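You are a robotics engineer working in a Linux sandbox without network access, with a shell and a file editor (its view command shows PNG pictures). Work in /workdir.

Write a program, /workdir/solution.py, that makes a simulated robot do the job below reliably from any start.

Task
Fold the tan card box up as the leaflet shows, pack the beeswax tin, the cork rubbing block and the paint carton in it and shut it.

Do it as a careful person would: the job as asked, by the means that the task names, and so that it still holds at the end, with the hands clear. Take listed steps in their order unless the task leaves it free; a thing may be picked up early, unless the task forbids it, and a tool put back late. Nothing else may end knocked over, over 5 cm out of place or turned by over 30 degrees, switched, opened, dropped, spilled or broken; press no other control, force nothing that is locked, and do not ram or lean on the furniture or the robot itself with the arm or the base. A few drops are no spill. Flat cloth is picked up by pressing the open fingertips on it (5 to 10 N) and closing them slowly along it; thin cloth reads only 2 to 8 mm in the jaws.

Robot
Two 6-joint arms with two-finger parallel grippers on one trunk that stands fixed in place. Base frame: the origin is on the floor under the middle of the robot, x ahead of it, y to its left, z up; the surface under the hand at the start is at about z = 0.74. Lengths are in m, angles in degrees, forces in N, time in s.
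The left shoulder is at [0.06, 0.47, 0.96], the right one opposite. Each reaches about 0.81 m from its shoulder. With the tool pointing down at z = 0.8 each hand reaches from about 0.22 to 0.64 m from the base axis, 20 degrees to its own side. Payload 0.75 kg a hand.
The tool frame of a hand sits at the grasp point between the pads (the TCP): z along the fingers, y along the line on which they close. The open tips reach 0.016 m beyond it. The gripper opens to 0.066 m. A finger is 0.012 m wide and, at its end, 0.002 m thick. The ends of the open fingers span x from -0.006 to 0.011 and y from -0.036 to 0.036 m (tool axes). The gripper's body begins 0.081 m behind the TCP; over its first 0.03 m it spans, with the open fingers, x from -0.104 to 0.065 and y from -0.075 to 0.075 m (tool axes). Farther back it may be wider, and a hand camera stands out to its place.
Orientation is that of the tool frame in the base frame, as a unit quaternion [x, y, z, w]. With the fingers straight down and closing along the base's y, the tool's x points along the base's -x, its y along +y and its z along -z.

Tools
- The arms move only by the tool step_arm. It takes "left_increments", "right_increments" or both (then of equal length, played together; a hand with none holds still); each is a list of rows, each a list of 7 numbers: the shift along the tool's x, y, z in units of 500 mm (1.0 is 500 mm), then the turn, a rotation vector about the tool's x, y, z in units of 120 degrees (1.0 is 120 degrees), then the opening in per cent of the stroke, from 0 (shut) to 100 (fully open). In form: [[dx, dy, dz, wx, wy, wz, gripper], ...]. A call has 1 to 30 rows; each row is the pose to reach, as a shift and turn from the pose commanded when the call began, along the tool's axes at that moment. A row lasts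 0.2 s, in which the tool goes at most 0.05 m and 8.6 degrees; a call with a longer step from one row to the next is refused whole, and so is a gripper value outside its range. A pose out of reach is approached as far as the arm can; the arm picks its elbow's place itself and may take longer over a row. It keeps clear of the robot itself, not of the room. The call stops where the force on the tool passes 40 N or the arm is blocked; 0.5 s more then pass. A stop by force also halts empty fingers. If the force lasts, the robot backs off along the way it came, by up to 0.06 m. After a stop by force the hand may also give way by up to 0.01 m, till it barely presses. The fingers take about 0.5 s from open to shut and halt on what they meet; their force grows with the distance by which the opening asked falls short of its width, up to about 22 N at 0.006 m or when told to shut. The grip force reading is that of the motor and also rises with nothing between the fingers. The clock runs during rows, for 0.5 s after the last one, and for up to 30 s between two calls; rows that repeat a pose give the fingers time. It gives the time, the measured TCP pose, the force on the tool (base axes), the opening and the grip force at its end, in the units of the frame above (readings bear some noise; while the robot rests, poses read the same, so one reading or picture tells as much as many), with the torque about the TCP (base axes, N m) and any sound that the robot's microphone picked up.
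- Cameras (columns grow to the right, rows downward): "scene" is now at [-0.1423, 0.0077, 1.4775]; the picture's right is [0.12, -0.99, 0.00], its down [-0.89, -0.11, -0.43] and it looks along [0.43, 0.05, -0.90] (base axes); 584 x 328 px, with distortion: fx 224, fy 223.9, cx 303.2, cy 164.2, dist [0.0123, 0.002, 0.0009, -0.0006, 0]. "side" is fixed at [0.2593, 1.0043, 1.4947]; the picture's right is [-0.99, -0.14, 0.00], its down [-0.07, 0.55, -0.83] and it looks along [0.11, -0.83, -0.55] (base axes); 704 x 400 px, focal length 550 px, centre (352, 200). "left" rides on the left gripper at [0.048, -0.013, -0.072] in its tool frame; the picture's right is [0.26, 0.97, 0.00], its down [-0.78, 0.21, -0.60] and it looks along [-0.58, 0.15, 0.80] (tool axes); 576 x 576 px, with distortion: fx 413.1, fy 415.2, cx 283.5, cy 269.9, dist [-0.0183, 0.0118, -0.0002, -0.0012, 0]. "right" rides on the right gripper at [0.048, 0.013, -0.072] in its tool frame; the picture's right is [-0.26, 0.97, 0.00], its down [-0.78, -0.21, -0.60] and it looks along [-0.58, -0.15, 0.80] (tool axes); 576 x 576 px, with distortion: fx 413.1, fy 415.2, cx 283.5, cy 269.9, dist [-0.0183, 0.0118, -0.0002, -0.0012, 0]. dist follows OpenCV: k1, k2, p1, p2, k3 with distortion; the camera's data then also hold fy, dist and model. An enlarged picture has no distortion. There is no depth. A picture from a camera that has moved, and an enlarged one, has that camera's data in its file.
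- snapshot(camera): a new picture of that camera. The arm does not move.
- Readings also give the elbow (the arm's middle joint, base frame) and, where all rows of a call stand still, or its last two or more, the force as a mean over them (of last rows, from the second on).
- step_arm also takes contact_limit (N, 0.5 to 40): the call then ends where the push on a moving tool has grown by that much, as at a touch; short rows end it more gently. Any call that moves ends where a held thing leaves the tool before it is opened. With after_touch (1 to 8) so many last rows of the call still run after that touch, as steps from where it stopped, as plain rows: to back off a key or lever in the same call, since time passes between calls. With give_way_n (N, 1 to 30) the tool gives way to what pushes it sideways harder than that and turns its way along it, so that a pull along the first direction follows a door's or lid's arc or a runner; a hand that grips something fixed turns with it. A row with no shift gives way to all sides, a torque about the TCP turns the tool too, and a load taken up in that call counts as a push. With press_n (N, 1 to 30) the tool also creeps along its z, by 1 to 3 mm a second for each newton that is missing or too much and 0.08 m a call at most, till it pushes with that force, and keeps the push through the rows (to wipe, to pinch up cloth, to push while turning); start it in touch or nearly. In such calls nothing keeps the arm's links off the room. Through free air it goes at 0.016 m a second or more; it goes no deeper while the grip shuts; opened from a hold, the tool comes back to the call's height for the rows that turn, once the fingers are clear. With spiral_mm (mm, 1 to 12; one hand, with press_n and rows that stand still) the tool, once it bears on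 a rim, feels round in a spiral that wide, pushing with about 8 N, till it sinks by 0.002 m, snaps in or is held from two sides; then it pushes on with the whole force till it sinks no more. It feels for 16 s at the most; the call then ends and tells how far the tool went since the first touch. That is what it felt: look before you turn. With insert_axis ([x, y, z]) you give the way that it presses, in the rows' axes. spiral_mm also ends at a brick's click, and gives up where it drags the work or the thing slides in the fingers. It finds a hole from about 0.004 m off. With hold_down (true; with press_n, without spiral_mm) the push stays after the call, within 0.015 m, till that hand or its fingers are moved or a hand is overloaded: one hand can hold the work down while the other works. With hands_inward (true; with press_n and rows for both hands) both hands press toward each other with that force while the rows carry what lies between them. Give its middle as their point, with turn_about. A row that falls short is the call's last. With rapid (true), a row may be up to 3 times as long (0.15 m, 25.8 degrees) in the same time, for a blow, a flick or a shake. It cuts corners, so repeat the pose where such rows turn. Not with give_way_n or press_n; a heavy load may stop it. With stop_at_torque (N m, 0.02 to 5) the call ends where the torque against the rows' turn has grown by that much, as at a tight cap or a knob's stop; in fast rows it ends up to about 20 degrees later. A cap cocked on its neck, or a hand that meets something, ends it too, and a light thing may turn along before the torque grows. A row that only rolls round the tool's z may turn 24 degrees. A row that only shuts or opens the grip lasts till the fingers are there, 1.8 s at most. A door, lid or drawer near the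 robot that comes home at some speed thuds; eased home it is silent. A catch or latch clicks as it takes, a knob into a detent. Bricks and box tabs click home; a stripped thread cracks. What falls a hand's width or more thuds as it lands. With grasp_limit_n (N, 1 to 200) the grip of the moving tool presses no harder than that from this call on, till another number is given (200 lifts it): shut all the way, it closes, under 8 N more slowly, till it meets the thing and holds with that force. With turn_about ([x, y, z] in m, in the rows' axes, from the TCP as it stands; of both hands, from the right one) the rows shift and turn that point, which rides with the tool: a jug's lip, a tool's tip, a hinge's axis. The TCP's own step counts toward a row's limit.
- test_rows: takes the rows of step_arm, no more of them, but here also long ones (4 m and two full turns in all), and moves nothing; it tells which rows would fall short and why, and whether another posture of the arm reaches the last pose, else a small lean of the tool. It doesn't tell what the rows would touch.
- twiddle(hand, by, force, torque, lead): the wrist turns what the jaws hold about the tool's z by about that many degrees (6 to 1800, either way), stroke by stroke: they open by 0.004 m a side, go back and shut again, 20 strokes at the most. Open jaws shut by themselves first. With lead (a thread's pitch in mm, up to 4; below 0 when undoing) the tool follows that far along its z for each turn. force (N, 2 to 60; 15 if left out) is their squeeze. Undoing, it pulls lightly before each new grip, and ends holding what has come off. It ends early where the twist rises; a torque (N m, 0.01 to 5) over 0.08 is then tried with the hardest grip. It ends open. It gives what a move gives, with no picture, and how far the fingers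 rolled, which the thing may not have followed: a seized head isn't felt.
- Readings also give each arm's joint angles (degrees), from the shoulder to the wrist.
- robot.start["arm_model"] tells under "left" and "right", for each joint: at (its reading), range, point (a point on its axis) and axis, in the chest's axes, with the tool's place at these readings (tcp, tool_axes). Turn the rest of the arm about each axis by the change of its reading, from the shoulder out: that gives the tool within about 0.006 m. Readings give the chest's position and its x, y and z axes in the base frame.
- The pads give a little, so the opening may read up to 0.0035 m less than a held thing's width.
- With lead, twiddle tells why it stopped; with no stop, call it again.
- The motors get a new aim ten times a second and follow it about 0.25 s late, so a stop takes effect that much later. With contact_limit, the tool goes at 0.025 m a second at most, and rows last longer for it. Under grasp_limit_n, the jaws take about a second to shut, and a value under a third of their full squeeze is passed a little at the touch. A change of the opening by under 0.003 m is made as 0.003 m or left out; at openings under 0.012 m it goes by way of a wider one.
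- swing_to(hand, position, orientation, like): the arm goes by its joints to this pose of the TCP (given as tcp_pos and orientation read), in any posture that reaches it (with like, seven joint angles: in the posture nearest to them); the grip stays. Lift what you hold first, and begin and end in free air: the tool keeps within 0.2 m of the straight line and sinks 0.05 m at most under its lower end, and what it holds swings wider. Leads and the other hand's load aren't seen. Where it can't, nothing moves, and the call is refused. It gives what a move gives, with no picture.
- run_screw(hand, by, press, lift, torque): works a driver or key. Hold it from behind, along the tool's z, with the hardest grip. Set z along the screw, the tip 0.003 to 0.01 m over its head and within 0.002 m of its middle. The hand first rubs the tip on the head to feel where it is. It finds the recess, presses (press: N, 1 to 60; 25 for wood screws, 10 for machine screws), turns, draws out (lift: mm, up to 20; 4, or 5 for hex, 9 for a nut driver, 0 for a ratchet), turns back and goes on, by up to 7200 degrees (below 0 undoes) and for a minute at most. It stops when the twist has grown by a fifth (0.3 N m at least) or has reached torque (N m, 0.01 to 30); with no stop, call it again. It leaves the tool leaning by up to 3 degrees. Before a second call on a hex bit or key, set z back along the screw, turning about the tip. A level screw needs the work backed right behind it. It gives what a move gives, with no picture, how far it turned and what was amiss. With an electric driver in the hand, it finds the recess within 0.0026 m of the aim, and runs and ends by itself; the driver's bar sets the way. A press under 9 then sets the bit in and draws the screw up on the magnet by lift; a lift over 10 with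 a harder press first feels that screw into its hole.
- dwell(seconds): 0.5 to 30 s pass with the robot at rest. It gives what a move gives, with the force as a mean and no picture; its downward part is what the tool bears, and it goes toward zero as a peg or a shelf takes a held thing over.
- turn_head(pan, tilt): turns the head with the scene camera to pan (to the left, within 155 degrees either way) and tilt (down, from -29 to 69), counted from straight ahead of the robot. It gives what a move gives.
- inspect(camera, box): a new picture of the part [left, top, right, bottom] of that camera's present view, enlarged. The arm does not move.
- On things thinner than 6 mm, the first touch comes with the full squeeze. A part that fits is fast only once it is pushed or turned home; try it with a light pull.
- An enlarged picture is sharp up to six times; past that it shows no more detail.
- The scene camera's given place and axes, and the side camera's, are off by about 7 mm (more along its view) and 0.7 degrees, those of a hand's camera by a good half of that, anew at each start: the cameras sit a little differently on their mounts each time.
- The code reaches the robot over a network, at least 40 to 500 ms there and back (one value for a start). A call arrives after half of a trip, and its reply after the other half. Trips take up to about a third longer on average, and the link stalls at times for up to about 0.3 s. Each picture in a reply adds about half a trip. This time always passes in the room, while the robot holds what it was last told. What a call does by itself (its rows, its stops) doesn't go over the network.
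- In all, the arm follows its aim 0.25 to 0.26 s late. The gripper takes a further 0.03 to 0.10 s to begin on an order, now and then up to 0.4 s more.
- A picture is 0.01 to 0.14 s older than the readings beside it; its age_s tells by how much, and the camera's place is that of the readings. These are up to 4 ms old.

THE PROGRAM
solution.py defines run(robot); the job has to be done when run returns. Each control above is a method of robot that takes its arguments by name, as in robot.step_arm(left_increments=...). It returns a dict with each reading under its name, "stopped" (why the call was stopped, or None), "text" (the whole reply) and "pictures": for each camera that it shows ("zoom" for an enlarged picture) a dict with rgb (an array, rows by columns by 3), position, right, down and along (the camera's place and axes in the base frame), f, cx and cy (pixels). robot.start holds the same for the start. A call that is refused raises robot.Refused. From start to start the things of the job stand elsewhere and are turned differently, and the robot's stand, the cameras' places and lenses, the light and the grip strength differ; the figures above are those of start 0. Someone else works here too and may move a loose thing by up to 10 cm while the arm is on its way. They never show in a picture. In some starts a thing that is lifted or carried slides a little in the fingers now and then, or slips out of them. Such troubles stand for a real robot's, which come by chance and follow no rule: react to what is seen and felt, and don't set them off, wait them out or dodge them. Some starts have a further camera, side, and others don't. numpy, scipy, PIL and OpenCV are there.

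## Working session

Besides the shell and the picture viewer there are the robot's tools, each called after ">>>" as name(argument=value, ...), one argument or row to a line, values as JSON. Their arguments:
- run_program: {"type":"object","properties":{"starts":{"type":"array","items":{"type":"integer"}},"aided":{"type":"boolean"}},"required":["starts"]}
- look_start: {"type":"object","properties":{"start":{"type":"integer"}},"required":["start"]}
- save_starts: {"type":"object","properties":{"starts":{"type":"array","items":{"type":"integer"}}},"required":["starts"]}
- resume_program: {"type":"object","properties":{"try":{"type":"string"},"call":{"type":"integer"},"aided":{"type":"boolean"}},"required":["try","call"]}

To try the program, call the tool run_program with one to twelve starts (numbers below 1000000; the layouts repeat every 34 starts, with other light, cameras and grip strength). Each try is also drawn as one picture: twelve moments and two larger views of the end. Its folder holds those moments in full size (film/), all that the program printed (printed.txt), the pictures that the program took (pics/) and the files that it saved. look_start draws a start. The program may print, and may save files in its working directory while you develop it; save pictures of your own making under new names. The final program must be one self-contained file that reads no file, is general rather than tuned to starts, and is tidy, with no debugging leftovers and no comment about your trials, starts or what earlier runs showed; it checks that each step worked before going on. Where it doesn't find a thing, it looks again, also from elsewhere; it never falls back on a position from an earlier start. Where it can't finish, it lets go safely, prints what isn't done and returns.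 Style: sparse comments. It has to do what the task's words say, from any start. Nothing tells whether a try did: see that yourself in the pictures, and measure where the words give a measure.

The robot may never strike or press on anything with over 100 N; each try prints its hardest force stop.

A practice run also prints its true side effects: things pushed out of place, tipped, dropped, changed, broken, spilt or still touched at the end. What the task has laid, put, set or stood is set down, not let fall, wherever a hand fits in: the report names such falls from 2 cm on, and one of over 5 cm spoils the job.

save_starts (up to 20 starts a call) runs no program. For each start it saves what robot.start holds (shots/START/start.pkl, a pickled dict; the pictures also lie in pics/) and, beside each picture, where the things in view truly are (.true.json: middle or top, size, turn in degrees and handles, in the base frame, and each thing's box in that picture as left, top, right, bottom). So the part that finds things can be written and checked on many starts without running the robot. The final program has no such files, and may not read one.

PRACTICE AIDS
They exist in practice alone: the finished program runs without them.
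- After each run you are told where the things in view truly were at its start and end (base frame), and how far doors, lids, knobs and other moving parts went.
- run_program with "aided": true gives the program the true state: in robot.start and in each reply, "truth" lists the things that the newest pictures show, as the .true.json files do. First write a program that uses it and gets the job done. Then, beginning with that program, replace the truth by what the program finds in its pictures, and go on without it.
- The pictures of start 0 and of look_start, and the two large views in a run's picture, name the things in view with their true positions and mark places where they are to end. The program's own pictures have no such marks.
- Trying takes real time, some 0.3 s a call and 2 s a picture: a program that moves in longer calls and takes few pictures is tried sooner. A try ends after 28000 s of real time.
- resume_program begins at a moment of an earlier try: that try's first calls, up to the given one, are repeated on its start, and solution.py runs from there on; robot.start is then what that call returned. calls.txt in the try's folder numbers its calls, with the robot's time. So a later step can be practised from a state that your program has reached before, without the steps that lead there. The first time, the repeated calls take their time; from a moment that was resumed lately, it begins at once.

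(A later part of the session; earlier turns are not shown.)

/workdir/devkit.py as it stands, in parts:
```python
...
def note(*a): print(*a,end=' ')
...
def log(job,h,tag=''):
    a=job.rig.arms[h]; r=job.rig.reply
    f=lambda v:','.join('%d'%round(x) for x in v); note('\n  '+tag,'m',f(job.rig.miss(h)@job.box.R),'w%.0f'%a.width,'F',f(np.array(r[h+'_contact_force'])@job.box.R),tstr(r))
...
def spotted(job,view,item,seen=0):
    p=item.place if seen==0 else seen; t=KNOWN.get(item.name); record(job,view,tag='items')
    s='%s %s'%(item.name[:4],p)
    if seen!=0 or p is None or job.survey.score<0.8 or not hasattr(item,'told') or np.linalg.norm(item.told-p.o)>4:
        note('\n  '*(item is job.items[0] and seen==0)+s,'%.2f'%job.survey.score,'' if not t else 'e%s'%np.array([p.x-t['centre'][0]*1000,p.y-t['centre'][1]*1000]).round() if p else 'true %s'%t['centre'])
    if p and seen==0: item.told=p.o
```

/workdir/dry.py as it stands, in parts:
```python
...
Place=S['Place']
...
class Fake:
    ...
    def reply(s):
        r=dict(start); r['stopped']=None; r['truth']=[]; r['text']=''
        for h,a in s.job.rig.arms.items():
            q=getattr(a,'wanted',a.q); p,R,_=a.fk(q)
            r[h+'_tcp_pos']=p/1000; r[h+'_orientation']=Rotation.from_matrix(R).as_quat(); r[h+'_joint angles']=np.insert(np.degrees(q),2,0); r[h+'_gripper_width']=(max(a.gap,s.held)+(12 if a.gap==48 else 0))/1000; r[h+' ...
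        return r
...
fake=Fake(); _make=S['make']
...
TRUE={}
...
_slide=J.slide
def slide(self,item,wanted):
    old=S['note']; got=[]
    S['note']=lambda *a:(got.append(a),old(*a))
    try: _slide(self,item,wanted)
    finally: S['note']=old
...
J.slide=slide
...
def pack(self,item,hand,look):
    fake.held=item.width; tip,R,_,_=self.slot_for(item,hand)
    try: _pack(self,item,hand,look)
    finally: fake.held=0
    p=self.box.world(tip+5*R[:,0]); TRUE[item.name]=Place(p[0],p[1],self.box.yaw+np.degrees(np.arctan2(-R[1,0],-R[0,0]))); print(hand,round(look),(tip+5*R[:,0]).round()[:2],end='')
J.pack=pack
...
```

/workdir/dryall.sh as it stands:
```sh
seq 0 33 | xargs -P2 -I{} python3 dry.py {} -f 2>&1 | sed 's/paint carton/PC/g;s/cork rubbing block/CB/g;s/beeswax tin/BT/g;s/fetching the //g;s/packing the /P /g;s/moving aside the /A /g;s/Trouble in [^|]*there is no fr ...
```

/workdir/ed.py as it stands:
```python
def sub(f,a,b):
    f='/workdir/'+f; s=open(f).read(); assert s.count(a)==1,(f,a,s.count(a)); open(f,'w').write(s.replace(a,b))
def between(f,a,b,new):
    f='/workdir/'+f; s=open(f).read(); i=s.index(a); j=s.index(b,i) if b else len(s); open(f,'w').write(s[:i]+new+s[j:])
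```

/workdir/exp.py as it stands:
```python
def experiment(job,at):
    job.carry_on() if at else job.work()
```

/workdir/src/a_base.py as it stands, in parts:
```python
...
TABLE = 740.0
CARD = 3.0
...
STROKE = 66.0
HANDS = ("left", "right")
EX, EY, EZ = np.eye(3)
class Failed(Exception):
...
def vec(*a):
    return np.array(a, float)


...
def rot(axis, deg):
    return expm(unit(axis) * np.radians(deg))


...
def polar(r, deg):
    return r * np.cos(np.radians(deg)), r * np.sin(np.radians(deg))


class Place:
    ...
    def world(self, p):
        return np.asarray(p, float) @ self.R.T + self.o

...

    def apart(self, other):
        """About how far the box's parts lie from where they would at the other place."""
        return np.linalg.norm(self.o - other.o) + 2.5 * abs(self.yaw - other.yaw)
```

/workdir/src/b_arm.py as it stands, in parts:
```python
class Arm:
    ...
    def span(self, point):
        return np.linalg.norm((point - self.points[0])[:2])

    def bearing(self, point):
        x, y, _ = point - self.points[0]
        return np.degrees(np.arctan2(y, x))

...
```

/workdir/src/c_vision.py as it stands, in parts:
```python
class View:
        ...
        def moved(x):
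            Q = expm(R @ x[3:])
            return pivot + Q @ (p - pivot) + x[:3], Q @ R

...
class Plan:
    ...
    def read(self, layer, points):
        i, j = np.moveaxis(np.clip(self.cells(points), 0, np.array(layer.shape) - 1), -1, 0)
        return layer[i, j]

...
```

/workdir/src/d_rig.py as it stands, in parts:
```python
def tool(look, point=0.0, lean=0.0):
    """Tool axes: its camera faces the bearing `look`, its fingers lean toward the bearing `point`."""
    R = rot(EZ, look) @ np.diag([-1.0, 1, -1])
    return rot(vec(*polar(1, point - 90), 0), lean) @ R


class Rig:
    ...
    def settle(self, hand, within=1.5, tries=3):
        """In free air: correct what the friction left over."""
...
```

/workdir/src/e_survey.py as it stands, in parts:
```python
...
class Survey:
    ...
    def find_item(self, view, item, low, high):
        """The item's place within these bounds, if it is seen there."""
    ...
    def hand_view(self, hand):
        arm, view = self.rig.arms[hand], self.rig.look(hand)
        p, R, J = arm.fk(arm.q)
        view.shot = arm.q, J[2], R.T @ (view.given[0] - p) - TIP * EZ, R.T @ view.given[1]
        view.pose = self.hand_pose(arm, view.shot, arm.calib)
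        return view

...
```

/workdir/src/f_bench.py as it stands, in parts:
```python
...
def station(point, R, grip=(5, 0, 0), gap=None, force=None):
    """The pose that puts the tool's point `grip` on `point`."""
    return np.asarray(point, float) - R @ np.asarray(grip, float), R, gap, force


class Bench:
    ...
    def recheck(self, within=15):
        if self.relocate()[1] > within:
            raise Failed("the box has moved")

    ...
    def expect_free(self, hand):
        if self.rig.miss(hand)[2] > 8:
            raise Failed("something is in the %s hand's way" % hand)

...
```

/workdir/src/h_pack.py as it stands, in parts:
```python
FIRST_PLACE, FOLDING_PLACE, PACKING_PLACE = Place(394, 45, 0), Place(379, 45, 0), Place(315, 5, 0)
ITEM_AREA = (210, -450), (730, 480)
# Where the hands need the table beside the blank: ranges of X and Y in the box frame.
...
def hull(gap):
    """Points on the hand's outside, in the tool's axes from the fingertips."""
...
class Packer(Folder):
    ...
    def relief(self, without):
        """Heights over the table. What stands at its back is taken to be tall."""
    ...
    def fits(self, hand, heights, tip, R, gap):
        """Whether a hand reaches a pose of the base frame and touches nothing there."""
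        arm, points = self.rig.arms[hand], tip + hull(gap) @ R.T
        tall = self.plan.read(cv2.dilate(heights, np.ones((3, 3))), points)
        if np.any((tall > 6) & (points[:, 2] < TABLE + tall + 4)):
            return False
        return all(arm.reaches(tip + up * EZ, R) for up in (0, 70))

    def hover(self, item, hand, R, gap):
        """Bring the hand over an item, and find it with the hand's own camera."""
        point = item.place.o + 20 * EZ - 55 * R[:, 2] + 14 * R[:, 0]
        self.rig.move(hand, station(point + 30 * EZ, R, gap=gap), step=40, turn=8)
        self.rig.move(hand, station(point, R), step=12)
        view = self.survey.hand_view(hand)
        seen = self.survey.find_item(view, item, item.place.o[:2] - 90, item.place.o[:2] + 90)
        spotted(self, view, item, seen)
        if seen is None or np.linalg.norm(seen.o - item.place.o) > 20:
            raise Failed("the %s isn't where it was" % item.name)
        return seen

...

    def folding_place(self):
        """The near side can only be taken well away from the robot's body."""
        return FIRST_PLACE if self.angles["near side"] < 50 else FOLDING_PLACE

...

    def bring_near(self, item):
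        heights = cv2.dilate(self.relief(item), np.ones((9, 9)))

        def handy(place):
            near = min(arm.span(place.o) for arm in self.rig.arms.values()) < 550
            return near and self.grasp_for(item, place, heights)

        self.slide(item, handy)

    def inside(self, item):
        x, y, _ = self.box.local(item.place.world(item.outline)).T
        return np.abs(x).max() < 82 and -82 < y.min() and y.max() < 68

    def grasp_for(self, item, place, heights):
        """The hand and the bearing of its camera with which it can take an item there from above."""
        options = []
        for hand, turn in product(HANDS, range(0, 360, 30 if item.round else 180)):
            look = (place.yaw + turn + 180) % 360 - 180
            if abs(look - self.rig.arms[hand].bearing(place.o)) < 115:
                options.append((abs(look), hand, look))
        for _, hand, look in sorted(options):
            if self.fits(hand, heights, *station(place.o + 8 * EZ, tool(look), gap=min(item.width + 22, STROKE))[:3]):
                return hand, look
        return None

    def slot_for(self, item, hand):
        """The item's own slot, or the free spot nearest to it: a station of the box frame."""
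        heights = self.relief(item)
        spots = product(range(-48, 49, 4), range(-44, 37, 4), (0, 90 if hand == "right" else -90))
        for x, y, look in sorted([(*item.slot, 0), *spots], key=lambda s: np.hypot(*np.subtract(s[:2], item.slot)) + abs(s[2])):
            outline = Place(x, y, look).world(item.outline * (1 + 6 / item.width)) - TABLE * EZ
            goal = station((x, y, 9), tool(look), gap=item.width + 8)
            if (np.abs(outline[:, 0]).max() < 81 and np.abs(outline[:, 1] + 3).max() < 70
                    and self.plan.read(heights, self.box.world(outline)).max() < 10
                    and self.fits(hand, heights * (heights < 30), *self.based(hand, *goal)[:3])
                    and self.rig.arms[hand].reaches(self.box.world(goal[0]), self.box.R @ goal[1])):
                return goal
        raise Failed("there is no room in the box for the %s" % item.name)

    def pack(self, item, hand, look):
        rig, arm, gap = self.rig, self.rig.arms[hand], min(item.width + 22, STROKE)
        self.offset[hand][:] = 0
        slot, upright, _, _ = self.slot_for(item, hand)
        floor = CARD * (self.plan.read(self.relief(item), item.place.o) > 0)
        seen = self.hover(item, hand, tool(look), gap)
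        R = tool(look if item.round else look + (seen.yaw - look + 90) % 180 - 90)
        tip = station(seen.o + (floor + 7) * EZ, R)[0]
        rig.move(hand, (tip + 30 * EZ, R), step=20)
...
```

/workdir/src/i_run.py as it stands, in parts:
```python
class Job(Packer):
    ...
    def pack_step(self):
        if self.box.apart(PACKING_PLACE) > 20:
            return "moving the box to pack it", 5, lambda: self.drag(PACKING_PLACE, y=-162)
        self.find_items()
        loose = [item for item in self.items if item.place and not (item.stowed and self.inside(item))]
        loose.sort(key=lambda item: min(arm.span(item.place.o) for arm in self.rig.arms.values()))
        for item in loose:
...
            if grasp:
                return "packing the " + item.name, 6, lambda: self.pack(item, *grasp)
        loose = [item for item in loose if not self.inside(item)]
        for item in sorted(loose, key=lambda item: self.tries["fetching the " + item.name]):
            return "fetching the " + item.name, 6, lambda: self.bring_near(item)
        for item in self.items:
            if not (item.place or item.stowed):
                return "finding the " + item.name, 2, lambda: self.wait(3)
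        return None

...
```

```bash
cd /workdir && cp src/h_pack.py old/h_pack_topdrag.py && python3 - <<'EOF'
from ed import *
between('src/h_pack.py','    def hover(self','    def folding_place','''    def clasp(self, item, hand, place, look, heights, leans):
        """The most upright station at which the open fingers stand on both sides of an item."""
        aside = np.sign(np.sin(np.radians(self.rig.arms[hand].bearing(place.o) - look)))
        floor = min(self.plan.read(heights, place.o), CARD)
        for along, across in leans:
            R = rot(vec(*polar(aside, look), 0), across) @ tool(look, look, along)
            gap = min(item.width + (14 if across else 22), STROKE)
            tip = station(place.o, R)[0]
            tip[2] = TABLE + floor + (1 if across else 4 if along else 7) - (hull(gap) @ R.T)[:, 2].min()
            if self.fits(hand, heights, tip, R, gap):
                return tip, R, gap
        return None

    def grasps(self, item, place, heights, leans=UPRIGHT):
        """The ways to take an item at a place, the handiest first: hand, bearing of its camera, station."""
        options = []
        for hand, turn in product(HANDS, range(0, 360, 20 if item.round else 180)):
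            arm, look = self.rig.arms[hand], (place.yaw + turn + 180) % 360 - 180
            twist = abs(look - arm.bearing(place.o))
            if twist < 115:
                options.append((arm.span(place.o) + twist, hand, look))
        for _, hand, look in sorted(options):
            goal = self.clasp(item, hand, place, look, heights, leans)
            if goal:
                yield hand, look, goal

    def take(self, item, hand, goal):
        """Look at an item with the hand's camera and grip it. Tells by how much that corrected the station."""
        rig, arm, (tip, R, gap) = self.rig, self.rig.arms[hand], goal
        point = item.place.o + 20 * EZ - 55 * R[:, 2] + 14 * R[:, 0]
        rig.move(hand, station(point + 30 * EZ, R, gap=STROKE), step=40, turn=8)
        rig.move(hand, station(point, R), step=12)
        view = self.survey.hand_view(hand)
        seen = self.survey.find_item(view, item, item.place.o[:2] - 90, item.place.o[:2] + 90)
        spotted(self, view, item, seen)
        turn = 0 if item.round or not seen else (seen.yaw - item.place.yaw + 90) % 180 - 90
        if not seen or np.linalg.norm(seen.o - item.place.o) > 15 or abs(turn) > 12:
            raise Failed("the %s isn't where it was" % item.name)
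        tip, R = tip + seen.o - item.place.o, rot(EZ, turn) @ R
        rig.move(hand, (tip + 36 * EZ, R, gap), (tip + 24 * EZ,), step=12)
        rig.settle(hand)
        rig.move(hand, (tip,), step=8)
        self.expect_free(hand)
        rig.settle(hand, 2)
        rig.move(hand, *[(tip, R, 0)] * 6, grasp_limit_n=GRIP)
        log(self, hand, 'gripped g%.0f' % arm.grip)
        self.expect_held(item, hand)
        rig.carrying, item.stowed = True, False
        return tip, R

    def expect_held(self, item, hand):
        if abs(self.rig.arms[hand].width - item.width) > 7:
            raise Failed("the %s isn't in the fingers" % item.name)

    def let_go(self, item, hand, wider):
        self.rig.carrying = False
        self.expect_held(item, hand)
        tip = self.rig.arms[hand].goal[0]
        self.rig.move(hand, *[(tip, None, item.width + wider)] * 3, (tip + 70 * EZ,), step=12, grasp_limit_n=200)

    def slide(self, item, wanted):
        """Take an item along the shortest free way over the table to a wanted place."""
        heights, start = self.relief(item), item.place
        grasps, outline = list(self.grasps(item, start, heights, LEANS)), item.outline * (1 + 8 / item.width)
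        moves = product(range(-240, 241, 8), range(-240, 241, 8), (0, -25, 25, -50, 50))
        for move in sorted(moves if grasps else [], key=lambda m: np.hypot(m[0], m[1]) + abs(m[2])):
            end = start.moved(*move)
            if self.plan.read(heights, end.world(outline)).any() or not wanted(end):
                continue
            way = [start.moved(*m) for m in np.linspace(np.zeros(3), move, 3 + int(np.hypot(*move[:2]) / 15))]
            if any(self.plan.read(heights, place.world(outline)).max() > 10 for place in way[1:]):
                continue
            for hand, look, goal in grasps:
                stops = [self.clasp(item, hand, p, look + p.yaw - start.yaw, heights, LEANS) for p in way[::-1]]
                if all(stops):
                    note('slide', item.name, hand, move, [np.degrees(np.arccos(-s[1][2, 2])).round().item() for s in (goal, stops[0])], goal[2])
                    return self.tow(item, hand, goal, stops[::-1])
        raise Failed("there is no free way for the %s" % item.name)

    def tow(self, item, hand, goal, stops):
        """The item skims the table and turns between the pads as the hand changes its lean."""
        self.take(item, hand, goal)
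        self.rig.move(hand, *[(tip + 4 * EZ, R) for tip, R, _ in stops], (stops[-1][0],), (None,), step=12, turn=4,
                      grasp_limit_n=7)
        log(self, hand, 'towed')
        self.let_go(item, hand, 14)

''')
between('src/h_pack.py','    def bring_near','    def inside','''    def bring_near(self, item):
        heights = cv2.dilate(self.relief(item), np.ones((7, 7)))

        def handy(place):
            near = min(arm.span(place.o) for arm in self.rig.arms.values()) < 555
            return near and any(self.grasps(item, place, heights))

        self.slide(item, handy)

''')
between('src/h_pack.py','    def grasp_for','    def slot_for','')
between('src/h_pack.py','    def pack(self',None,'''    def pack(self, item, hand, goal):
        rig = self.rig
        self.offset[hand][:] = 0
        slot, upright, _, _ = self.slot_for(item, hand)
        tip, R = self.take(item, hand, goal)
        rig.move(hand, (tip + 10 * EZ,), (tip + 66 * EZ,), (tip + 66 * EZ,), step=15)
        self.move(hand, (slot + 64 * EZ, upright), step=30)
        log(self, hand, 'over')
        self.expect_held(item, hand)
        try:
            self.recheck(8)
        except Failed:
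            rig.move(hand, (tip + 66 * EZ, R), (tip + 66 * EZ,), (tip + 15 * EZ,), (tip,), (tip,), step=15)
            raise
        self.move(hand, (slot + 50 * EZ,))
        rig.settle(hand)
        self.move(hand, (slot + 12 * EZ,), step=10)
        self.move(hand, (slot,), (slot,), step=4)
        log(self, hand, 'down')
        self.expect_free(hand)
        self.let_go(item, hand, 8)
        item.stowed = True
''')
sub('src/h_pack.py','ITEM_AREA =','''GRIP = 16
UPRIGHT = [(0, 0)]
LEANS = sorted(product((0, 14, 26, 36, 45), (0, 8, 15)), key=lambda lean: lean[0] + 6 * lean[1])
ITEM_AREA =''')
sub('src/i_run.py','''            grasp = self.grasp_for(item, item.place, self.relief(item))
            if grasp:
                return "packing the " + item.name, 6, lambda: self.pack(item, *grasp)''','''            for hand, _, goal in self.grasps(item, item.place, self.relief(item)):
                return "packing the " + item.name, 6, lambda: self.pack(item, hand, goal)''')
sub('src/a_base.py','    def apart(self','''    def moved(self, x, y, yaw):
        return Place(self.x + x, self.y + y, self.yaw + yaw)

    def apart(self''')
s=open('dry.py').read()
s=s.replace("    _,_,_,b,l,_=[g for g in got if g[0]=='slide'][0]; p=TRUE[item.name]; d=S['polar'](l,b); TRUE[item.name]=Place(p.x+d[0],p.y+d[1],p.yaw)","    TRUE[item.name]=TRUE[item.name].moved(*[g for g in got if g[0]=='slide'][0][3])")
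s=s.replace("    try: _slide(self,item,wanted)\n    finally: S['note']=old","    fake.held=item.width\n    try: _slide(self,item,wanted)\n    finally: S['note']=old; fake.held=0")
s=s.replace("print(hand,round(look),","print(hand,")
s=s.replace("(12 if a.gap==48 else 0)","(12 if a.gap==48 and not s.held else 0)")
open('dry.py','w').write(s)
EOF
sed -i "s/s\/\\\\\[\[^\]\]\*\\\\\]\/\/g;//; s/cut -c1-200/sed 's#\\\\.0##g;s#, #,#g' | cut -c1-230/" dryall.sh; cat dryall.sh; python3 build.py exp.py; time bash dryall.sh
```

```text
seq 0 33 | xargs -P2 -I{} python3 dry.py {} -f 2>&1 | sed 's/paint carton/PC/g;s/cork rubbing block/CB/g;s/beeswax tin/BT/g;s/fetching the //g;s/packing the /P /g;s/moving aside the /A /g;s/Trouble in [^|]*there is no free way for the/NOWAY/g;s/slide [A-Z]* //g;s/left/l/g;s/right/r/g;s/  */ /g' | sed 's#\.0##g;s#, #,#g' | cut -c1-230
1 A CB l (40,0,0) [36,46] 62 | P PC l [34. 26.] | BT r (-48,-32,0) [26,0] 66 | P BT r [-44. 0.] | CB l (-104,96,0) [46,0] 54 | P CB l [ 34. -33.] | E
0 A PC l (8,24,0) [0,0] 64 | A CB r (16,0,0) [26,26] 62 | A BT l (96,0,0) [0,26] 66 | P PC l [34. 26.] | BT l (-72,40,0) [26,0] 66 | P BT l [-44. 0.] | CB r (-96,-56,0) [26,0] 62 | P CB r [ 34. -33.] | E
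2 A PC l (48,24,0) [0,0] 64 | P PC l [34. 26.] | BT r (-64,-32,0) [14,0] 66 | P BT r [-44. 0.] | CB l (-88,88,0) [45,0] 62 | P CB l [ 34. -33.] | E
4 A PC l (40,56,0) [26,36] 64 | A CB l (56,0,0) [36,39] 62 | PC l (-24,48,0) [36,0] 64 | P PC l [34. 26.] | BT r (-48,-48,0) [26,0] 66 | P BT r [-44. 0.] | CB l (-96,104,0) [39,0] 54 | P CB l [ 34. -33.] | E
3 A PC r (24,-24,0) [46,47] 56 | A BT r (32,0,0) [0,0] 66 | P BT r [-44. 0.] | CB r (-80,-48,0) [37,0] 54 | P CB r [ 34. -33.] | PC r (-112,-136,0) [47,0] 56 | P PC r [34. 26.] | E
5 A CB l (32,0,0) [26,36] 62 | A BT r (24,0,0) [14,26] 66 | BT r (-48,-48,0) [26,0] 66 | P BT r [-44. 0.] | PC l (-64,24,0) [15,0] 56 | P PC l [34. 26.] | CB l (-96,48,0) [36,0] 62 | P CB l [ 34. -33.] | E
6 A PC l (16,24,0) [0,0] 64 | A CB l (48,32,0) [8,20] 54 | A BT r (16,0,0) [14,26] 66 | P PC l [34. 26.] | BT r (-56,-32,0) [26,0] 66 | P BT r [-44. 0.] | CB l (-64,32,0) [20,0] 54 | P CB l [ 34. -33.] | E
7 P BT r [-44. 0.] | CB NOWAY CB | PC NOWAY PC | CB NOWAY CB | PC NOWAY PC | CB NOWAY CB | PC NOWAY PC | CB NOWAY CB | PC NOWAY PC | CB NOWAY CB | PC NOWAY PC | CB NOWAY CB | PC NOWAY PC | LED CB doesn't succeed ['experiment:1647'
9 P PC l [34. 26.] | BT r (-48,-24,0) [14,0] 66 | P BT r [-44. 0.] | CB l (-48,48,0) [26,0] 62 | P CB l [ 34. -33.] | E
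8 A PC l (24,24,0) [0,0] 64 | A CB l (40,8,0) [8,15] 54 | A BT r (40,0,0) [26,36] 66 | P PC l [34. 26.] | CB l (-72,40,0) [15,0] 54 | P CB l [ 34. -33.] | BT r (-96,-96,0) [36,0] 66 | P BT r [-44. 0.] | E
11 A PC l (48,40,0) [0,0] 64 | P BT r [-44. 0.] | P PC l [34. 26.] | CB l (-64,56,0) [27,0] 54 | P CB l [ 34. -33.] | E
10 A CB l (40,64,0) [0,0] 62 | P CB l [ 34. -33.] | BT l (-40,16,0) [14,0] 66 | P BT l [-44. 0.] | PC r (-104,-120,0) [47,0] 56 | P PC r [34. 26.] | E
12 A PC l (40,0,0) [36,20] 64 | A CB l (16,0,0) [45,46] 62 | BT r (-56,-48,0) [14,0] 66 | P BT r [-44. 0.] | PC l (-72,64,0) [20,0] 56 | P PC l [34. 26.] | CB l (-112,104,0) [46,0] 54 | P CB l [ 34. -33.] | E
13 A PC l (16,0,0) [0,0] 64 | A CB l (40,0,0) [36,45] 62 | P PC l [34. 26.] | BT l (-40,16,0) [26,14] 66 | P BT l [-44. 0.] | CB l (-96,104,0) [45,0] 62 | P CB l [ 34. -33.] | E
14 A PC l (40,48,0) [0,0] 64 | A CB l (48,0,0) [14,36] 62 | P PC l [34. 26.] | CB l (-80,56,0) [36,0] 62 | P CB l [ 34. -33.] | BT r (-96,-64,0) [36,0] 66 | P BT r [-44. 0.] | E
15 A PC l (32,-72,0) [26,47] 64 | A CB l (0,16,0) [0,0] 62 | A BT r (8,-8,0) [26,26] 66 | P CB l [ 34. -33.] | BT r (-64,-32,0) [26,0] 66 | P BT r [-44. 0.] | PC l (-96,120,0) [47,0] 56 | P PC l [34. 26.] | E
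16 A PC l (24,0,0) [26,36] 64 | A CB r (32,16,0) [14,16] 62 | P BT r [-44. 0.] | CB r (-48,-48,0) [16,0] 54 | P CB r [ 34. -33.] | PC l (-72,64,0) [36,0] 64 | P PC l [34. 26.] | E
18 A PC l (48,0,0) [14,36] 64 | A CB r (16,-24,0) [0,0] 62 | A BT r (32,0,0) [14,26] 66 | P CB r [ 34. -33.] | BT r (-64,-64,0) [26,0] 66 | P BT r [-44. 0.] | PC l (-80,56,0) [36,0] 64 | P PC l [34. 26.] | E
17 A CB l (64,8,0) [36,46] 62 | A BT l (24,0,0) [36,39] 66 | P PC l [34. 26.] | BT l (-72,64,0) [39,0] 66 | P BT l [-44. 0.] | CB l (-112,128,0) [45,0] 62 | P CB l [ 34. -33.] | E
19 A PC l (56,-32,0) [14,36] 64 | P BT r [-44. 0.] | CB r (-80,-48,0) [20,0] 54 | P CB r [ 34. -33.] | PC l (-88,88,0) [36,0] 64 | P PC l [34. 26.] | E
20 A PC l (16,48,0) [0,0] 64 | A CB r (40,0,0) [0,26] 62 | P PC l [34. 26.] | CB r (-40,-16,0) [26,0] 62 | P CB r [ 34. -33.] | BT l (-104,96,0) [36,0] 66 | P BT l [-44. 0.] | E
21 A PC l (24,32,0) [26,14] 64 | A CB r (88,0,0) [0,14] 62 | P BT l [-44. 0.] | PC l (-40,16,0) [14,0] 64 | P PC l [34. 26.] | CB r (-48,-16,0) [14,0] 62 | P CB r [ 34. -33.] | E
22 A CB r (72,-32,0) [26,36] 62 | A BT r (8,16,0) [14,14] 66 | BT r (-40,-40,0) [14,0] 66 | P BT r [-44. 0.] | PC l (-56,48,0) [26,0] 64 | P PC l [34. 26.] | CB r (-88,-88,0) [36,0] 62 | P CB r [ 34. -33.] | E
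24 A PC NOWAY PC | A PC NOWAY PC | A PC NOWAY PC | A PC NOWAY PC | A PC NOWAY PC | P BT r [-44. 0.] | PC NOWAY PC | CB r (-96,-48,0) [36,0] 62 | P CB r [ 34. -33.] | PC NOWAY PC | PC NOWAY PC | PC NOWAY PC | PC NOWAY PC | PC NOWAY
23 A PC l (16,0,0) [14,14] 64 | A CB l (40,16,0) [45,47] 62 | A BT r (48,0,0) [0,14] 66 | BT r (-40,-16,0) [14,0] 66 | P BT r [-44. 0.] | PC l (-40,40,0) [14,0] 64 | P PC l [34. 26.] | CB l (-120,120,0) [47,0] 54 | P CB l [ 34. -3
25 A PC l (104,56,0) [0,8] 64 | A BT l (16,0,0) [36,36] 66 | PC l (-40,16,0) [16,0] 56 | P PC l [34. 26.] | CB r (-72,-48,0) [37,0] 54 | P CB r [ 34. -33.] | BT l (-96,88,0) [36,0] 66 | P BT l [-44. 0.] | E
26 A PC l (24,32,0) [14,14] 64 | A CB l (72,0,0) [26,45] 62 | BT r (-40,-32,0) [14,0] 66 | P BT r [-44. 0.] | PC l (-48,24,0) [14,0] 64 | P PC l [34. 26.] | CB l (-96,88,0) [45,0] 62 | P CB l [ 34. -33.] | E
27 A PC l (64,72,0) [0,0] 64 | A CB l (56,24,0) [14,14] 62 | A BT r (16,0,0) [14,14] 66 | P PC l [34. 26.] | BT r (-48,-16,0) [26,0] 66 | P BT r [-44. 0.] | CB l (-56,32,0) [14,0] 62 | P CB l [ 34. -33.] | E
29 A PC l (136,64,0) [0,14] 64 | P BT r [-44. 0.] | PC l (-32,24,0) [14,0] 64 | P PC l [34. 26.] | CB r (-56,-24,0) [14,0] 62 | P CB r [ 34. -33.] | E
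28 A PC l (32,0,0) [26,36] 64 | A CB r (48,-80,50) [26,30] 62 | A BT r (72,0,0) [14,45] 66 | BT r (-48,-24,0) [45,26] 66 | P BT r [-44. 0.] | CB r (-64,-40,0) [46,0] 54 | P CB r [ 34. -33.] | PC l (-80,72,0) [36,0] 64 | P PC l [34
31 A BT r (16,0,0) [14,14] 66 | P PC l [34. 26.] | CB l (-40,16,0) [14,0] 62 | P CB l [ 34. -33.] | BT r (-56,-24,0) [14,0] 66 | P BT r [-44. 0.] | E
30 A PC l (24,32,0) [0,0] 64 | A CB l (64,104,0) [26,14] 62 | A BT r (48,0,0) [26,45] 66 | P PC l [34. 26.] | CB l (-24,16,0) [14,0] 62 | P CB l [ 34. -33.] | BT r (-96,-96,0) [45,0] 66 | P BT r [-44. 0.] | E
32 A BT r (24,24,0) [0,14] 66 | BT r (-40,-40,0) [14,0] 66 | P BT r [-44. 0.] | PC l (-48,32,0) [14,0] 64 | P PC l [34. 26.] | CB l (-112,64,0) [46,0] 54 | P CB l [ 34. -33.] | E
33 A PC l (32,8,0) [0,8] 64 | PC l (-32,32,0) [8,0] 56 | P PC l [34. 26.] | BT r (-88,-48,0) [26,0] 66 | P BT r [-44. 0.] | CB l (-120,64,0) [45,0] 62 | P CB l [ 34. -33.] | E
real	1m58.207s
user	3m48.256s
sys	0m3.136s
```

```bash
cd /workdir && wc -l src/*.py && cat src/h_pack.py && cat src/i_run.py
```

```text
   81 src/a_base.py
  108 src/b_arm.py
  113 src/c_box.py
  169 src/c_vision.py
  137 src/d_rig.py
  150 src/e_survey.py
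  199 src/f_bench.py
  248 src/g_fold.py
  229 src/h_pack.py
  106 src/i_run.py
 1540 total


FIRST_PLACE, FOLDING_PLACE, PACKING_PLACE = Place(394, 45, 0), Place(379, 45, 0), Place(315, 5, 0)
GRIP = 16
UPRIGHT = [(0, 0)]
LEANS = sorted(product((0, 14, 26, 36, 45), (0, 8, 15)), key=lambda lean: lean[0] + 6 * lean[1])
ITEM_AREA = (210, -450), (730, 480)
# Where the hands need the table beside the blank: ranges of X and Y in the box frame.
ELBOW_ROOM = (((140, 172), (30, 105)), ((125, 160), (-280, -195)), ((-40, 40), (188, 350)), ((-40, 40), (-385, -337)))


def hull(gap):
    """Points on the hand's outside, in the tool's axes from the fingertips."""
    fingers = [(x, s * (gap / 2 + 2 + 0.47 * h), -h) for s in (1, -1) for h in range(0, 80, 10)
               for x in (-0.4 * h, 10 + 0.25 * h)]
    rail = [(x, y, -90) for x in (-25, 25) for y in np.linspace(-77, 77, 9)]
    cameras = [(x, y, z) for x, z in ((65, -85), (45, -85), (-90, -108), (-117, -108), (-117, -153))
               for y in (-33, -11, 11, 33)]
    return np.array(fingers + rail + cameras)


class Packer(Folder):
    def __init__(self, robot):
        super().__init__(robot)
        self.items = [Item("paint carton", 75, 42, (-0.3, 0.58), (34, 26)),
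                      Item("cork rubbing block", 70, 40, (0.66, 0.94), (34, -33)),
                      Item("beeswax tin", 53, 53, (1.07, 1.6), (-44, 0))]
        self.plan = self.foreign = None

    def find_items(self):
        """Look for the items, and chart what else is on the table."""
        for pan, tilt in ((None, None), (20, 45), (-20, 60)):
            if pan is not None:
                self.survey.aim_head(pan, tilt)
            view = self.survey.table_view()
            self.survey.note_hue(view, self.box, self.angles)
            for item in self.items:
                if pan is None or item.place is None:
                    item.place = self.survey.find_item(view, item, *ITEM_AREA)
                    spotted(self, view, item)
            if pan is None:
                first = view
            if all(item.place or item.stowed for item in self.items):
                break
        if view is not first:
            self.survey.aim_head()
        known = first.cover(self.box, slabs(self.angles))
        for item in self.items:
            if item.place:
                known |= first.cover(item.place, [item.solid])
        self.plan = plan = Plan(first, (150, -520), (780, 520), 3)
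        strange = ~colour_masks(plan.rgb)[1] & (first.sample(cv2.dilate(known, np.ones((9, 9))), plan.uv, 0, 0) == 0)
        self.foreign = cv2.morphologyEx(np.float32(strange), cv2.MORPH_OPEN, np.ones((3, 3)))

    def relief(self, without):
        """Heights over the table. What stands at its back is taken to be tall."""
        x = self.plan.points[..., 0]
        heights = np.float32(np.where(x < 185, 100, self.foreign * np.where(x > 600, 300, 45)))
        solids = [self.box.world(slab) for slab in slabs(self.angles)]
        solids += [item.place.world(item.solid + CARD * EZ) for item in self.items if item.place and item is not without]
        for solid in sorted(solids, key=lambda s: s[:, 2].max()):
            self.plan.paint(heights, solid, solid[:, 2].max() - TABLE)
        return heights

    def fits(self, hand, heights, tip, R, gap):
        """Whether a hand reaches a pose of the base frame and touches nothing there."""
        arm, points = self.rig.arms[hand], tip + hull(gap) @ R.T
        tall = self.plan.read(cv2.dilate(heights, np.ones((3, 3))), points)
        if np.any((tall > 6) & (points[:, 2] < TABLE + tall + 4)):
            return False
        return all(arm.reaches(tip + up * EZ, R) for up in (0, 70))

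    def clasp(self, item, hand, place, look, heights, leans):
        """The most upright station at which the open fingers stand on both sides of an item."""
        aside = np.sign(np.sin(np.radians(self.rig.arms[hand].bearing(place.o) - look)))
        floor = min(self.plan.read(heights, place.o), CARD)
        for along, across in leans:
            R = rot(vec(*polar(aside, look), 0), across) @ tool(look, look, along)
            gap = min(item.width + (14 if across else 22), STROKE)
            tip = station(place.o, R)[0]
            tip[2] = TABLE + floor + (1 if across else 4 if along else 7) - (hull(gap) @ R.T)[:, 2].min()
            if self.fits(hand, heights, tip, R, gap):
                return tip, R, gap
        return None

    def grasps(self, item, place, heights, leans=UPRIGHT):
        """The ways to take an item at a place, the handiest first: hand, bearing of its camera, station."""
        options = []
        for hand, turn in product(HANDS, range(0, 360, 20 if item.round else 180)):
            arm, look = self.rig.arms[hand], (place.yaw + turn + 180) % 360 - 180
            twist = abs(look - arm.bearing(place.o))
            if twist < 115:
                options.append((arm.span(place.o) + twist, hand, look))
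        for _, hand, look in sorted(options):
            goal = self.clasp(item, hand, place, look, heights, leans)
            if goal:
                yield hand, look, goal

    def take(self, item, hand, goal):
        """Look at an item with the hand's camera and grip it. Tells by how much that corrected the station."""
        rig, arm, (tip, R, gap) = self.rig, self.rig.arms[hand], goal
        point = item.place.o + 20 * EZ - 55 * R[:, 2] + 14 * R[:, 0]
        rig.move(hand, station(point + 30 * EZ, R, gap=STROKE), step=40, turn=8)
        rig.move(hand, station(point, R), step=12)
        view = self.survey.hand_view(hand)
        seen = self.survey.find_item(view, item, item.place.o[:2] - 90, item.place.o[:2] + 90)
        spotted(self, view, item, seen)
        turn = 0 if item.round or not seen else (seen.yaw - item.place.yaw + 90) % 180 - 90
        if not seen or np.linalg.norm(seen.o - item.place.o) > 15 or abs(turn) > 12:
            raise Failed("the %s isn't where it was" % item.name)
        tip, R = tip + seen.o - item.place.o, rot(EZ, turn) @ R
        rig.move(hand, (tip + 36 * EZ, R, gap), (tip + 24 * EZ,), step=12)
        rig.settle(hand)
        rig.move(hand, (tip,), step=8)
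        self.expect_free(hand)
        rig.settle(hand, 2)
        rig.move(hand, *[(tip, R, 0)] * 6, grasp_limit_n=GRIP)
        log(self, hand, 'gripped g%.0f' % arm.grip)
        self.expect_held(item, hand)
        rig.carrying, item.stowed = True, False
        return tip, R

    def expect_held(self, item, hand):
        if abs(self.rig.arms[hand].width - item.width) > 7:
            raise Failed("the %s isn't in the fingers" % item.name)

    def let_go(self, item, hand, wider):
        self.rig.carrying = False
        self.expect_held(item, hand)
        tip = self.rig.arms[hand].goal[0]
        self.rig.move(hand, *[(tip, None, item.width + wider)] * 3, (tip + 70 * EZ,), step=12, grasp_limit_n=200)

    def slide(self, item, wanted):
        """Take an item along the shortest free way over the table to a wanted place."""
        heights, start = self.relief(item), item.place
        grasps, outline = list(self.grasps(item, start, heights, LEANS)), item.outline * (1 + 8 / item.width)
        moves = product(range(-240, 241, 8), range(-240, 241, 8), (0, -25, 25, -50, 50))
        for move in sorted(moves if grasps else [], key=lambda m: np.hypot(m[0], m[1]) + abs(m[2])):
            end = start.moved(*move)
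            if self.plan.read(heights, end.world(outline)).any() or not wanted(end):
                continue
            way = [start.moved(*m) for m in np.linspace(np.zeros(3), move, 3 + int(np.hypot(*move[:2]) / 15))]
            if any(self.plan.read(heights, place.world(outline)).max() > 10 for place in way[1:]):
                continue
            for hand, look, goal in grasps:
                stops = [self.clasp(item, hand, p, look + p.yaw - start.yaw, heights, LEANS) for p in way[::-1]]
                if all(stops):
                    note('slide', item.name, hand, move, [np.degrees(np.arccos(-s[1][2, 2])).round().item() for s in (goal, stops[0])], goal[2])
                    return self.tow(item, hand, goal, stops[::-1])
        raise Failed("there is no free way for the %s" % item.name)

    def tow(self, item, hand, goal, stops):
        """The item skims the table and turns between the pads as the hand changes its lean."""
        self.take(item, hand, goal)
        self.rig.move(hand, *[(tip + 4 * EZ, R) for tip, R, _ in stops], (stops[-1][0],), (None,), step=12, turn=4,
                      grasp_limit_n=7)
        log(self, hand, 'towed')
        self.let_go(item, hand, 14)

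    def folding_place(self):
        """The near side can only be taken well away from the robot's body."""
        return FIRST_PLACE if self.angles["near side"] < 50 else FOLDING_PLACE

    def work_zone(self, margin):
        zone, place = np.zeros(self.foreign.shape, np.float32), self.folding_place()
        for flat, now in zip(slabs({}), slabs(self.angles)):
            self.plan.paint(zone, np.vstack([place.world(flat), self.box.world(now)]), 1)
        zone = cv2.dilate(zone, np.ones((3, 3)))
        for xs, ys in ELBOW_ROOM:
            self.plan.paint(zone, FOLDING_PLACE.world(list(product(xs, ys, (0,)))), 1)
        return cv2.dilate(zone, np.ones((2 * margin // 3 + 1,) * 2))

    def in_the_way(self):
        zone = self.work_zone(0)
        return [item for item in self.items if item.place and self.plan.read(zone, item.place.world(item.outline)).any()]

    def put_aside(self, item):
        zone = self.work_zone(6)
        self.slide(item, lambda place: not self.plan.read(zone, place.world(item.outline)).any())

    def bring_near(self, item):
        heights = cv2.dilate(self.relief(item), np.ones((7, 7)))

        def handy(place):
            near = min(arm.span(place.o) for arm in self.rig.arms.values()) < 555
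            return near and any(self.grasps(item, place, heights))

        self.slide(item, handy)

    def inside(self, item):
        x, y, _ = self.box.local(item.place.world(item.outline)).T
        return np.abs(x).max() < 82 and -82 < y.min() and y.max() < 68

    def slot_for(self, item, hand):
        """The item's own slot, or the free spot nearest to it: a station of the box frame."""
        heights = self.relief(item)
        spots = product(range(-48, 49, 4), range(-44, 37, 4), (0, 90 if hand == "right" else -90))
        for x, y, look in sorted([(*item.slot, 0), *spots], key=lambda s: np.hypot(*np.subtract(s[:2], item.slot)) + abs(s[2])):
            outline = Place(x, y, look).world(item.outline * (1 + 6 / item.width)) - TABLE * EZ
            goal = station((x, y, 9), tool(look), gap=item.width + 8)
            if (np.abs(outline[:, 0]).max() < 81 and np.abs(outline[:, 1] + 3).max() < 70
                    and self.plan.read(heights, self.box.world(outline)).max() < 10
                    and self.fits(hand, heights * (heights < 30), *self.based(hand, *goal)[:3])
                    and self.rig.arms[hand].reaches(self.box.world(goal[0]), self.box.R @ goal[1])):
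                return goal
        raise Failed("there is no room in the box for the %s" % item.name)

    def pack(self, item, hand, goal):
        rig = self.rig
        self.offset[hand][:] = 0
        slot, upright, _, _ = self.slot_for(item, hand)
        tip, R = self.take(item, hand, goal)
        rig.move(hand, (tip + 10 * EZ,), (tip + 66 * EZ,), (tip + 66 * EZ,), step=15)
        self.move(hand, (slot + 64 * EZ, upright), step=30)
        log(self, hand, 'over')
        self.expect_held(item, hand)
        try:
            self.recheck(8)
        except Failed:
            rig.move(hand, (tip + 66 * EZ, R), (tip + 66 * EZ,), (tip + 15 * EZ,), (tip,), (tip,), step=15)
            raise
        self.move(hand, (slot + 50 * EZ,))
        rig.settle(hand)
        self.move(hand, (slot + 12 * EZ,), step=10)
        self.move(hand, (slot,), (slot,), step=4)
        log(self, hand, 'down')
        self.expect_free(hand)
        self.let_go(item, hand, 8)
        item.stowed = True


class Job(Packer):
    def __init__(self, robot):
        super().__init__(robot)
        self.tries = Counter()
        self.roomy = False

    def fold_step(self):
        """The first step of the leaflet that is still to do: its name, how often it may be tried, and the step."""
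        angles = self.angles

        def raised(name):
            if angles[name] < 9:
                return "lifting the " + name, 10, lambda: self.pry(name)
            return "folding the " + name, 4, lambda: self.raise_panel(name)

        if angles["front"] < 80:
            for side in ("near side", "far side"):
                if angles[side] < (70 if angles[side[:-4] + "front ear"] < 40 else 55):
                    return raised(side)
            for ear in ("near front ear", "far front ear"):
                if angles[ear] < 77:
                    return "folding the " + ear, 4, lambda: self.fold_ear(ear)
            for side in ("near side", "far side"):
                if angles[side] < 86 and self.tries["squaring the " + side] < 3:
                    return "squaring the " + side, 3, lambda: self.square_side(side)
            if angles["front"] + angles["top"] + angles["inner"] < 9:
                return "lifting the inner wall", 10, lambda: self.pry("inner")
            return "folding the front wall", 4, self.fold_front
        if self.tries["seating the front wall"] < (1 if self.rig.clicks > 1 else 2):
            return "seating the front wall", 2, self.seat_front
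        for ear in ("near back ear", "far back ear"):
            if angles[ear] < 75:
                return "folding the " + ear, 4, lambda: self.fold_ear(ear)
        for name, least in (("near wing", 85), ("far wing", 85), ("flap", 71)):
            if angles[name] < least and (angles[name] < least - 8 or self.tries["folding the " + name] < 3):
                return raised(name)
        return None

    def room_step(self):
        """What has to be done so that the box lies where the hands can fold it."""
        place = self.folding_place()
        x, y, _ = place.local(self.box.o)
        astray = abs(x) > 9 or not -15 < y < 30 or abs(self.box.yaw) > 5
        if astray or not self.roomy:
            self.find_items()
            for item in self.in_the_way():
                if self.tries["moving aside the " + item.name] < 5:
                    return "moving aside the " + item.name, 5, lambda: self.put_aside(item)
            self.roomy = True
        if astray:
            return "moving the box to fold it", 14, lambda: self.drag(place)
        return None

    def pack_step(self):
        if self.box.apart(PACKING_PLACE) > 20:
            return "moving the box to pack it", 5, lambda: self.drag(PACKING_PLACE, y=-162)
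        self.find_items()
        loose = [item for item in self.items if item.place and not (item.stowed and self.inside(item))]
        loose.sort(key=lambda item: min(arm.span(item.place.o) for arm in self.rig.arms.values()))
        for item in loose:
            for hand, _, goal in self.grasps(item, item.place, self.relief(item)):
                return "packing the " + item.name, 6, lambda: self.pack(item, hand, goal)
        loose = [item for item in loose if not self.inside(item)]
        for item in sorted(loose, key=lambda item: self.tries["fetching the " + item.name]):
            return "fetching the " + item.name, 6, lambda: self.bring_near(item)
        for item in self.items:
            if not (item.place or item.stowed):
                return "finding the " + item.name, 2, lambda: self.wait(3)
        return None

    def next_step(self):
        if not self.tries["shutting the lid"]:
            step = self.fold_step()
            step = self.room_step() or step if step else self.pack_step()
            if step:
                return step
        if any(self.angles[name] != angle for name, angle in SHUT.items()):
            return "shutting the lid", 4, self.shut
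        return None

    def work(self):
        self.park(*HANDS)
        self.calibrate()
        self.carry_on()

    def carry_on(self):
        while True:
            stage(self)
            step = self.next_step()
            if step is None:
                return
            name, limit, act = step
            self.tries[name] += 1
            if self.tries[name] > limit:
                raise Failed(name + " doesn't succeed")
            note('\n>>', name)
            try:
                act()
                self.park(*HANDS)
            except (Failed, self.rig.robot.Refused) as trouble:
                print("Trouble in %s: %s" % (name, trouble))
                self.roomy = False
                self.withdraw()
            self.review()
```

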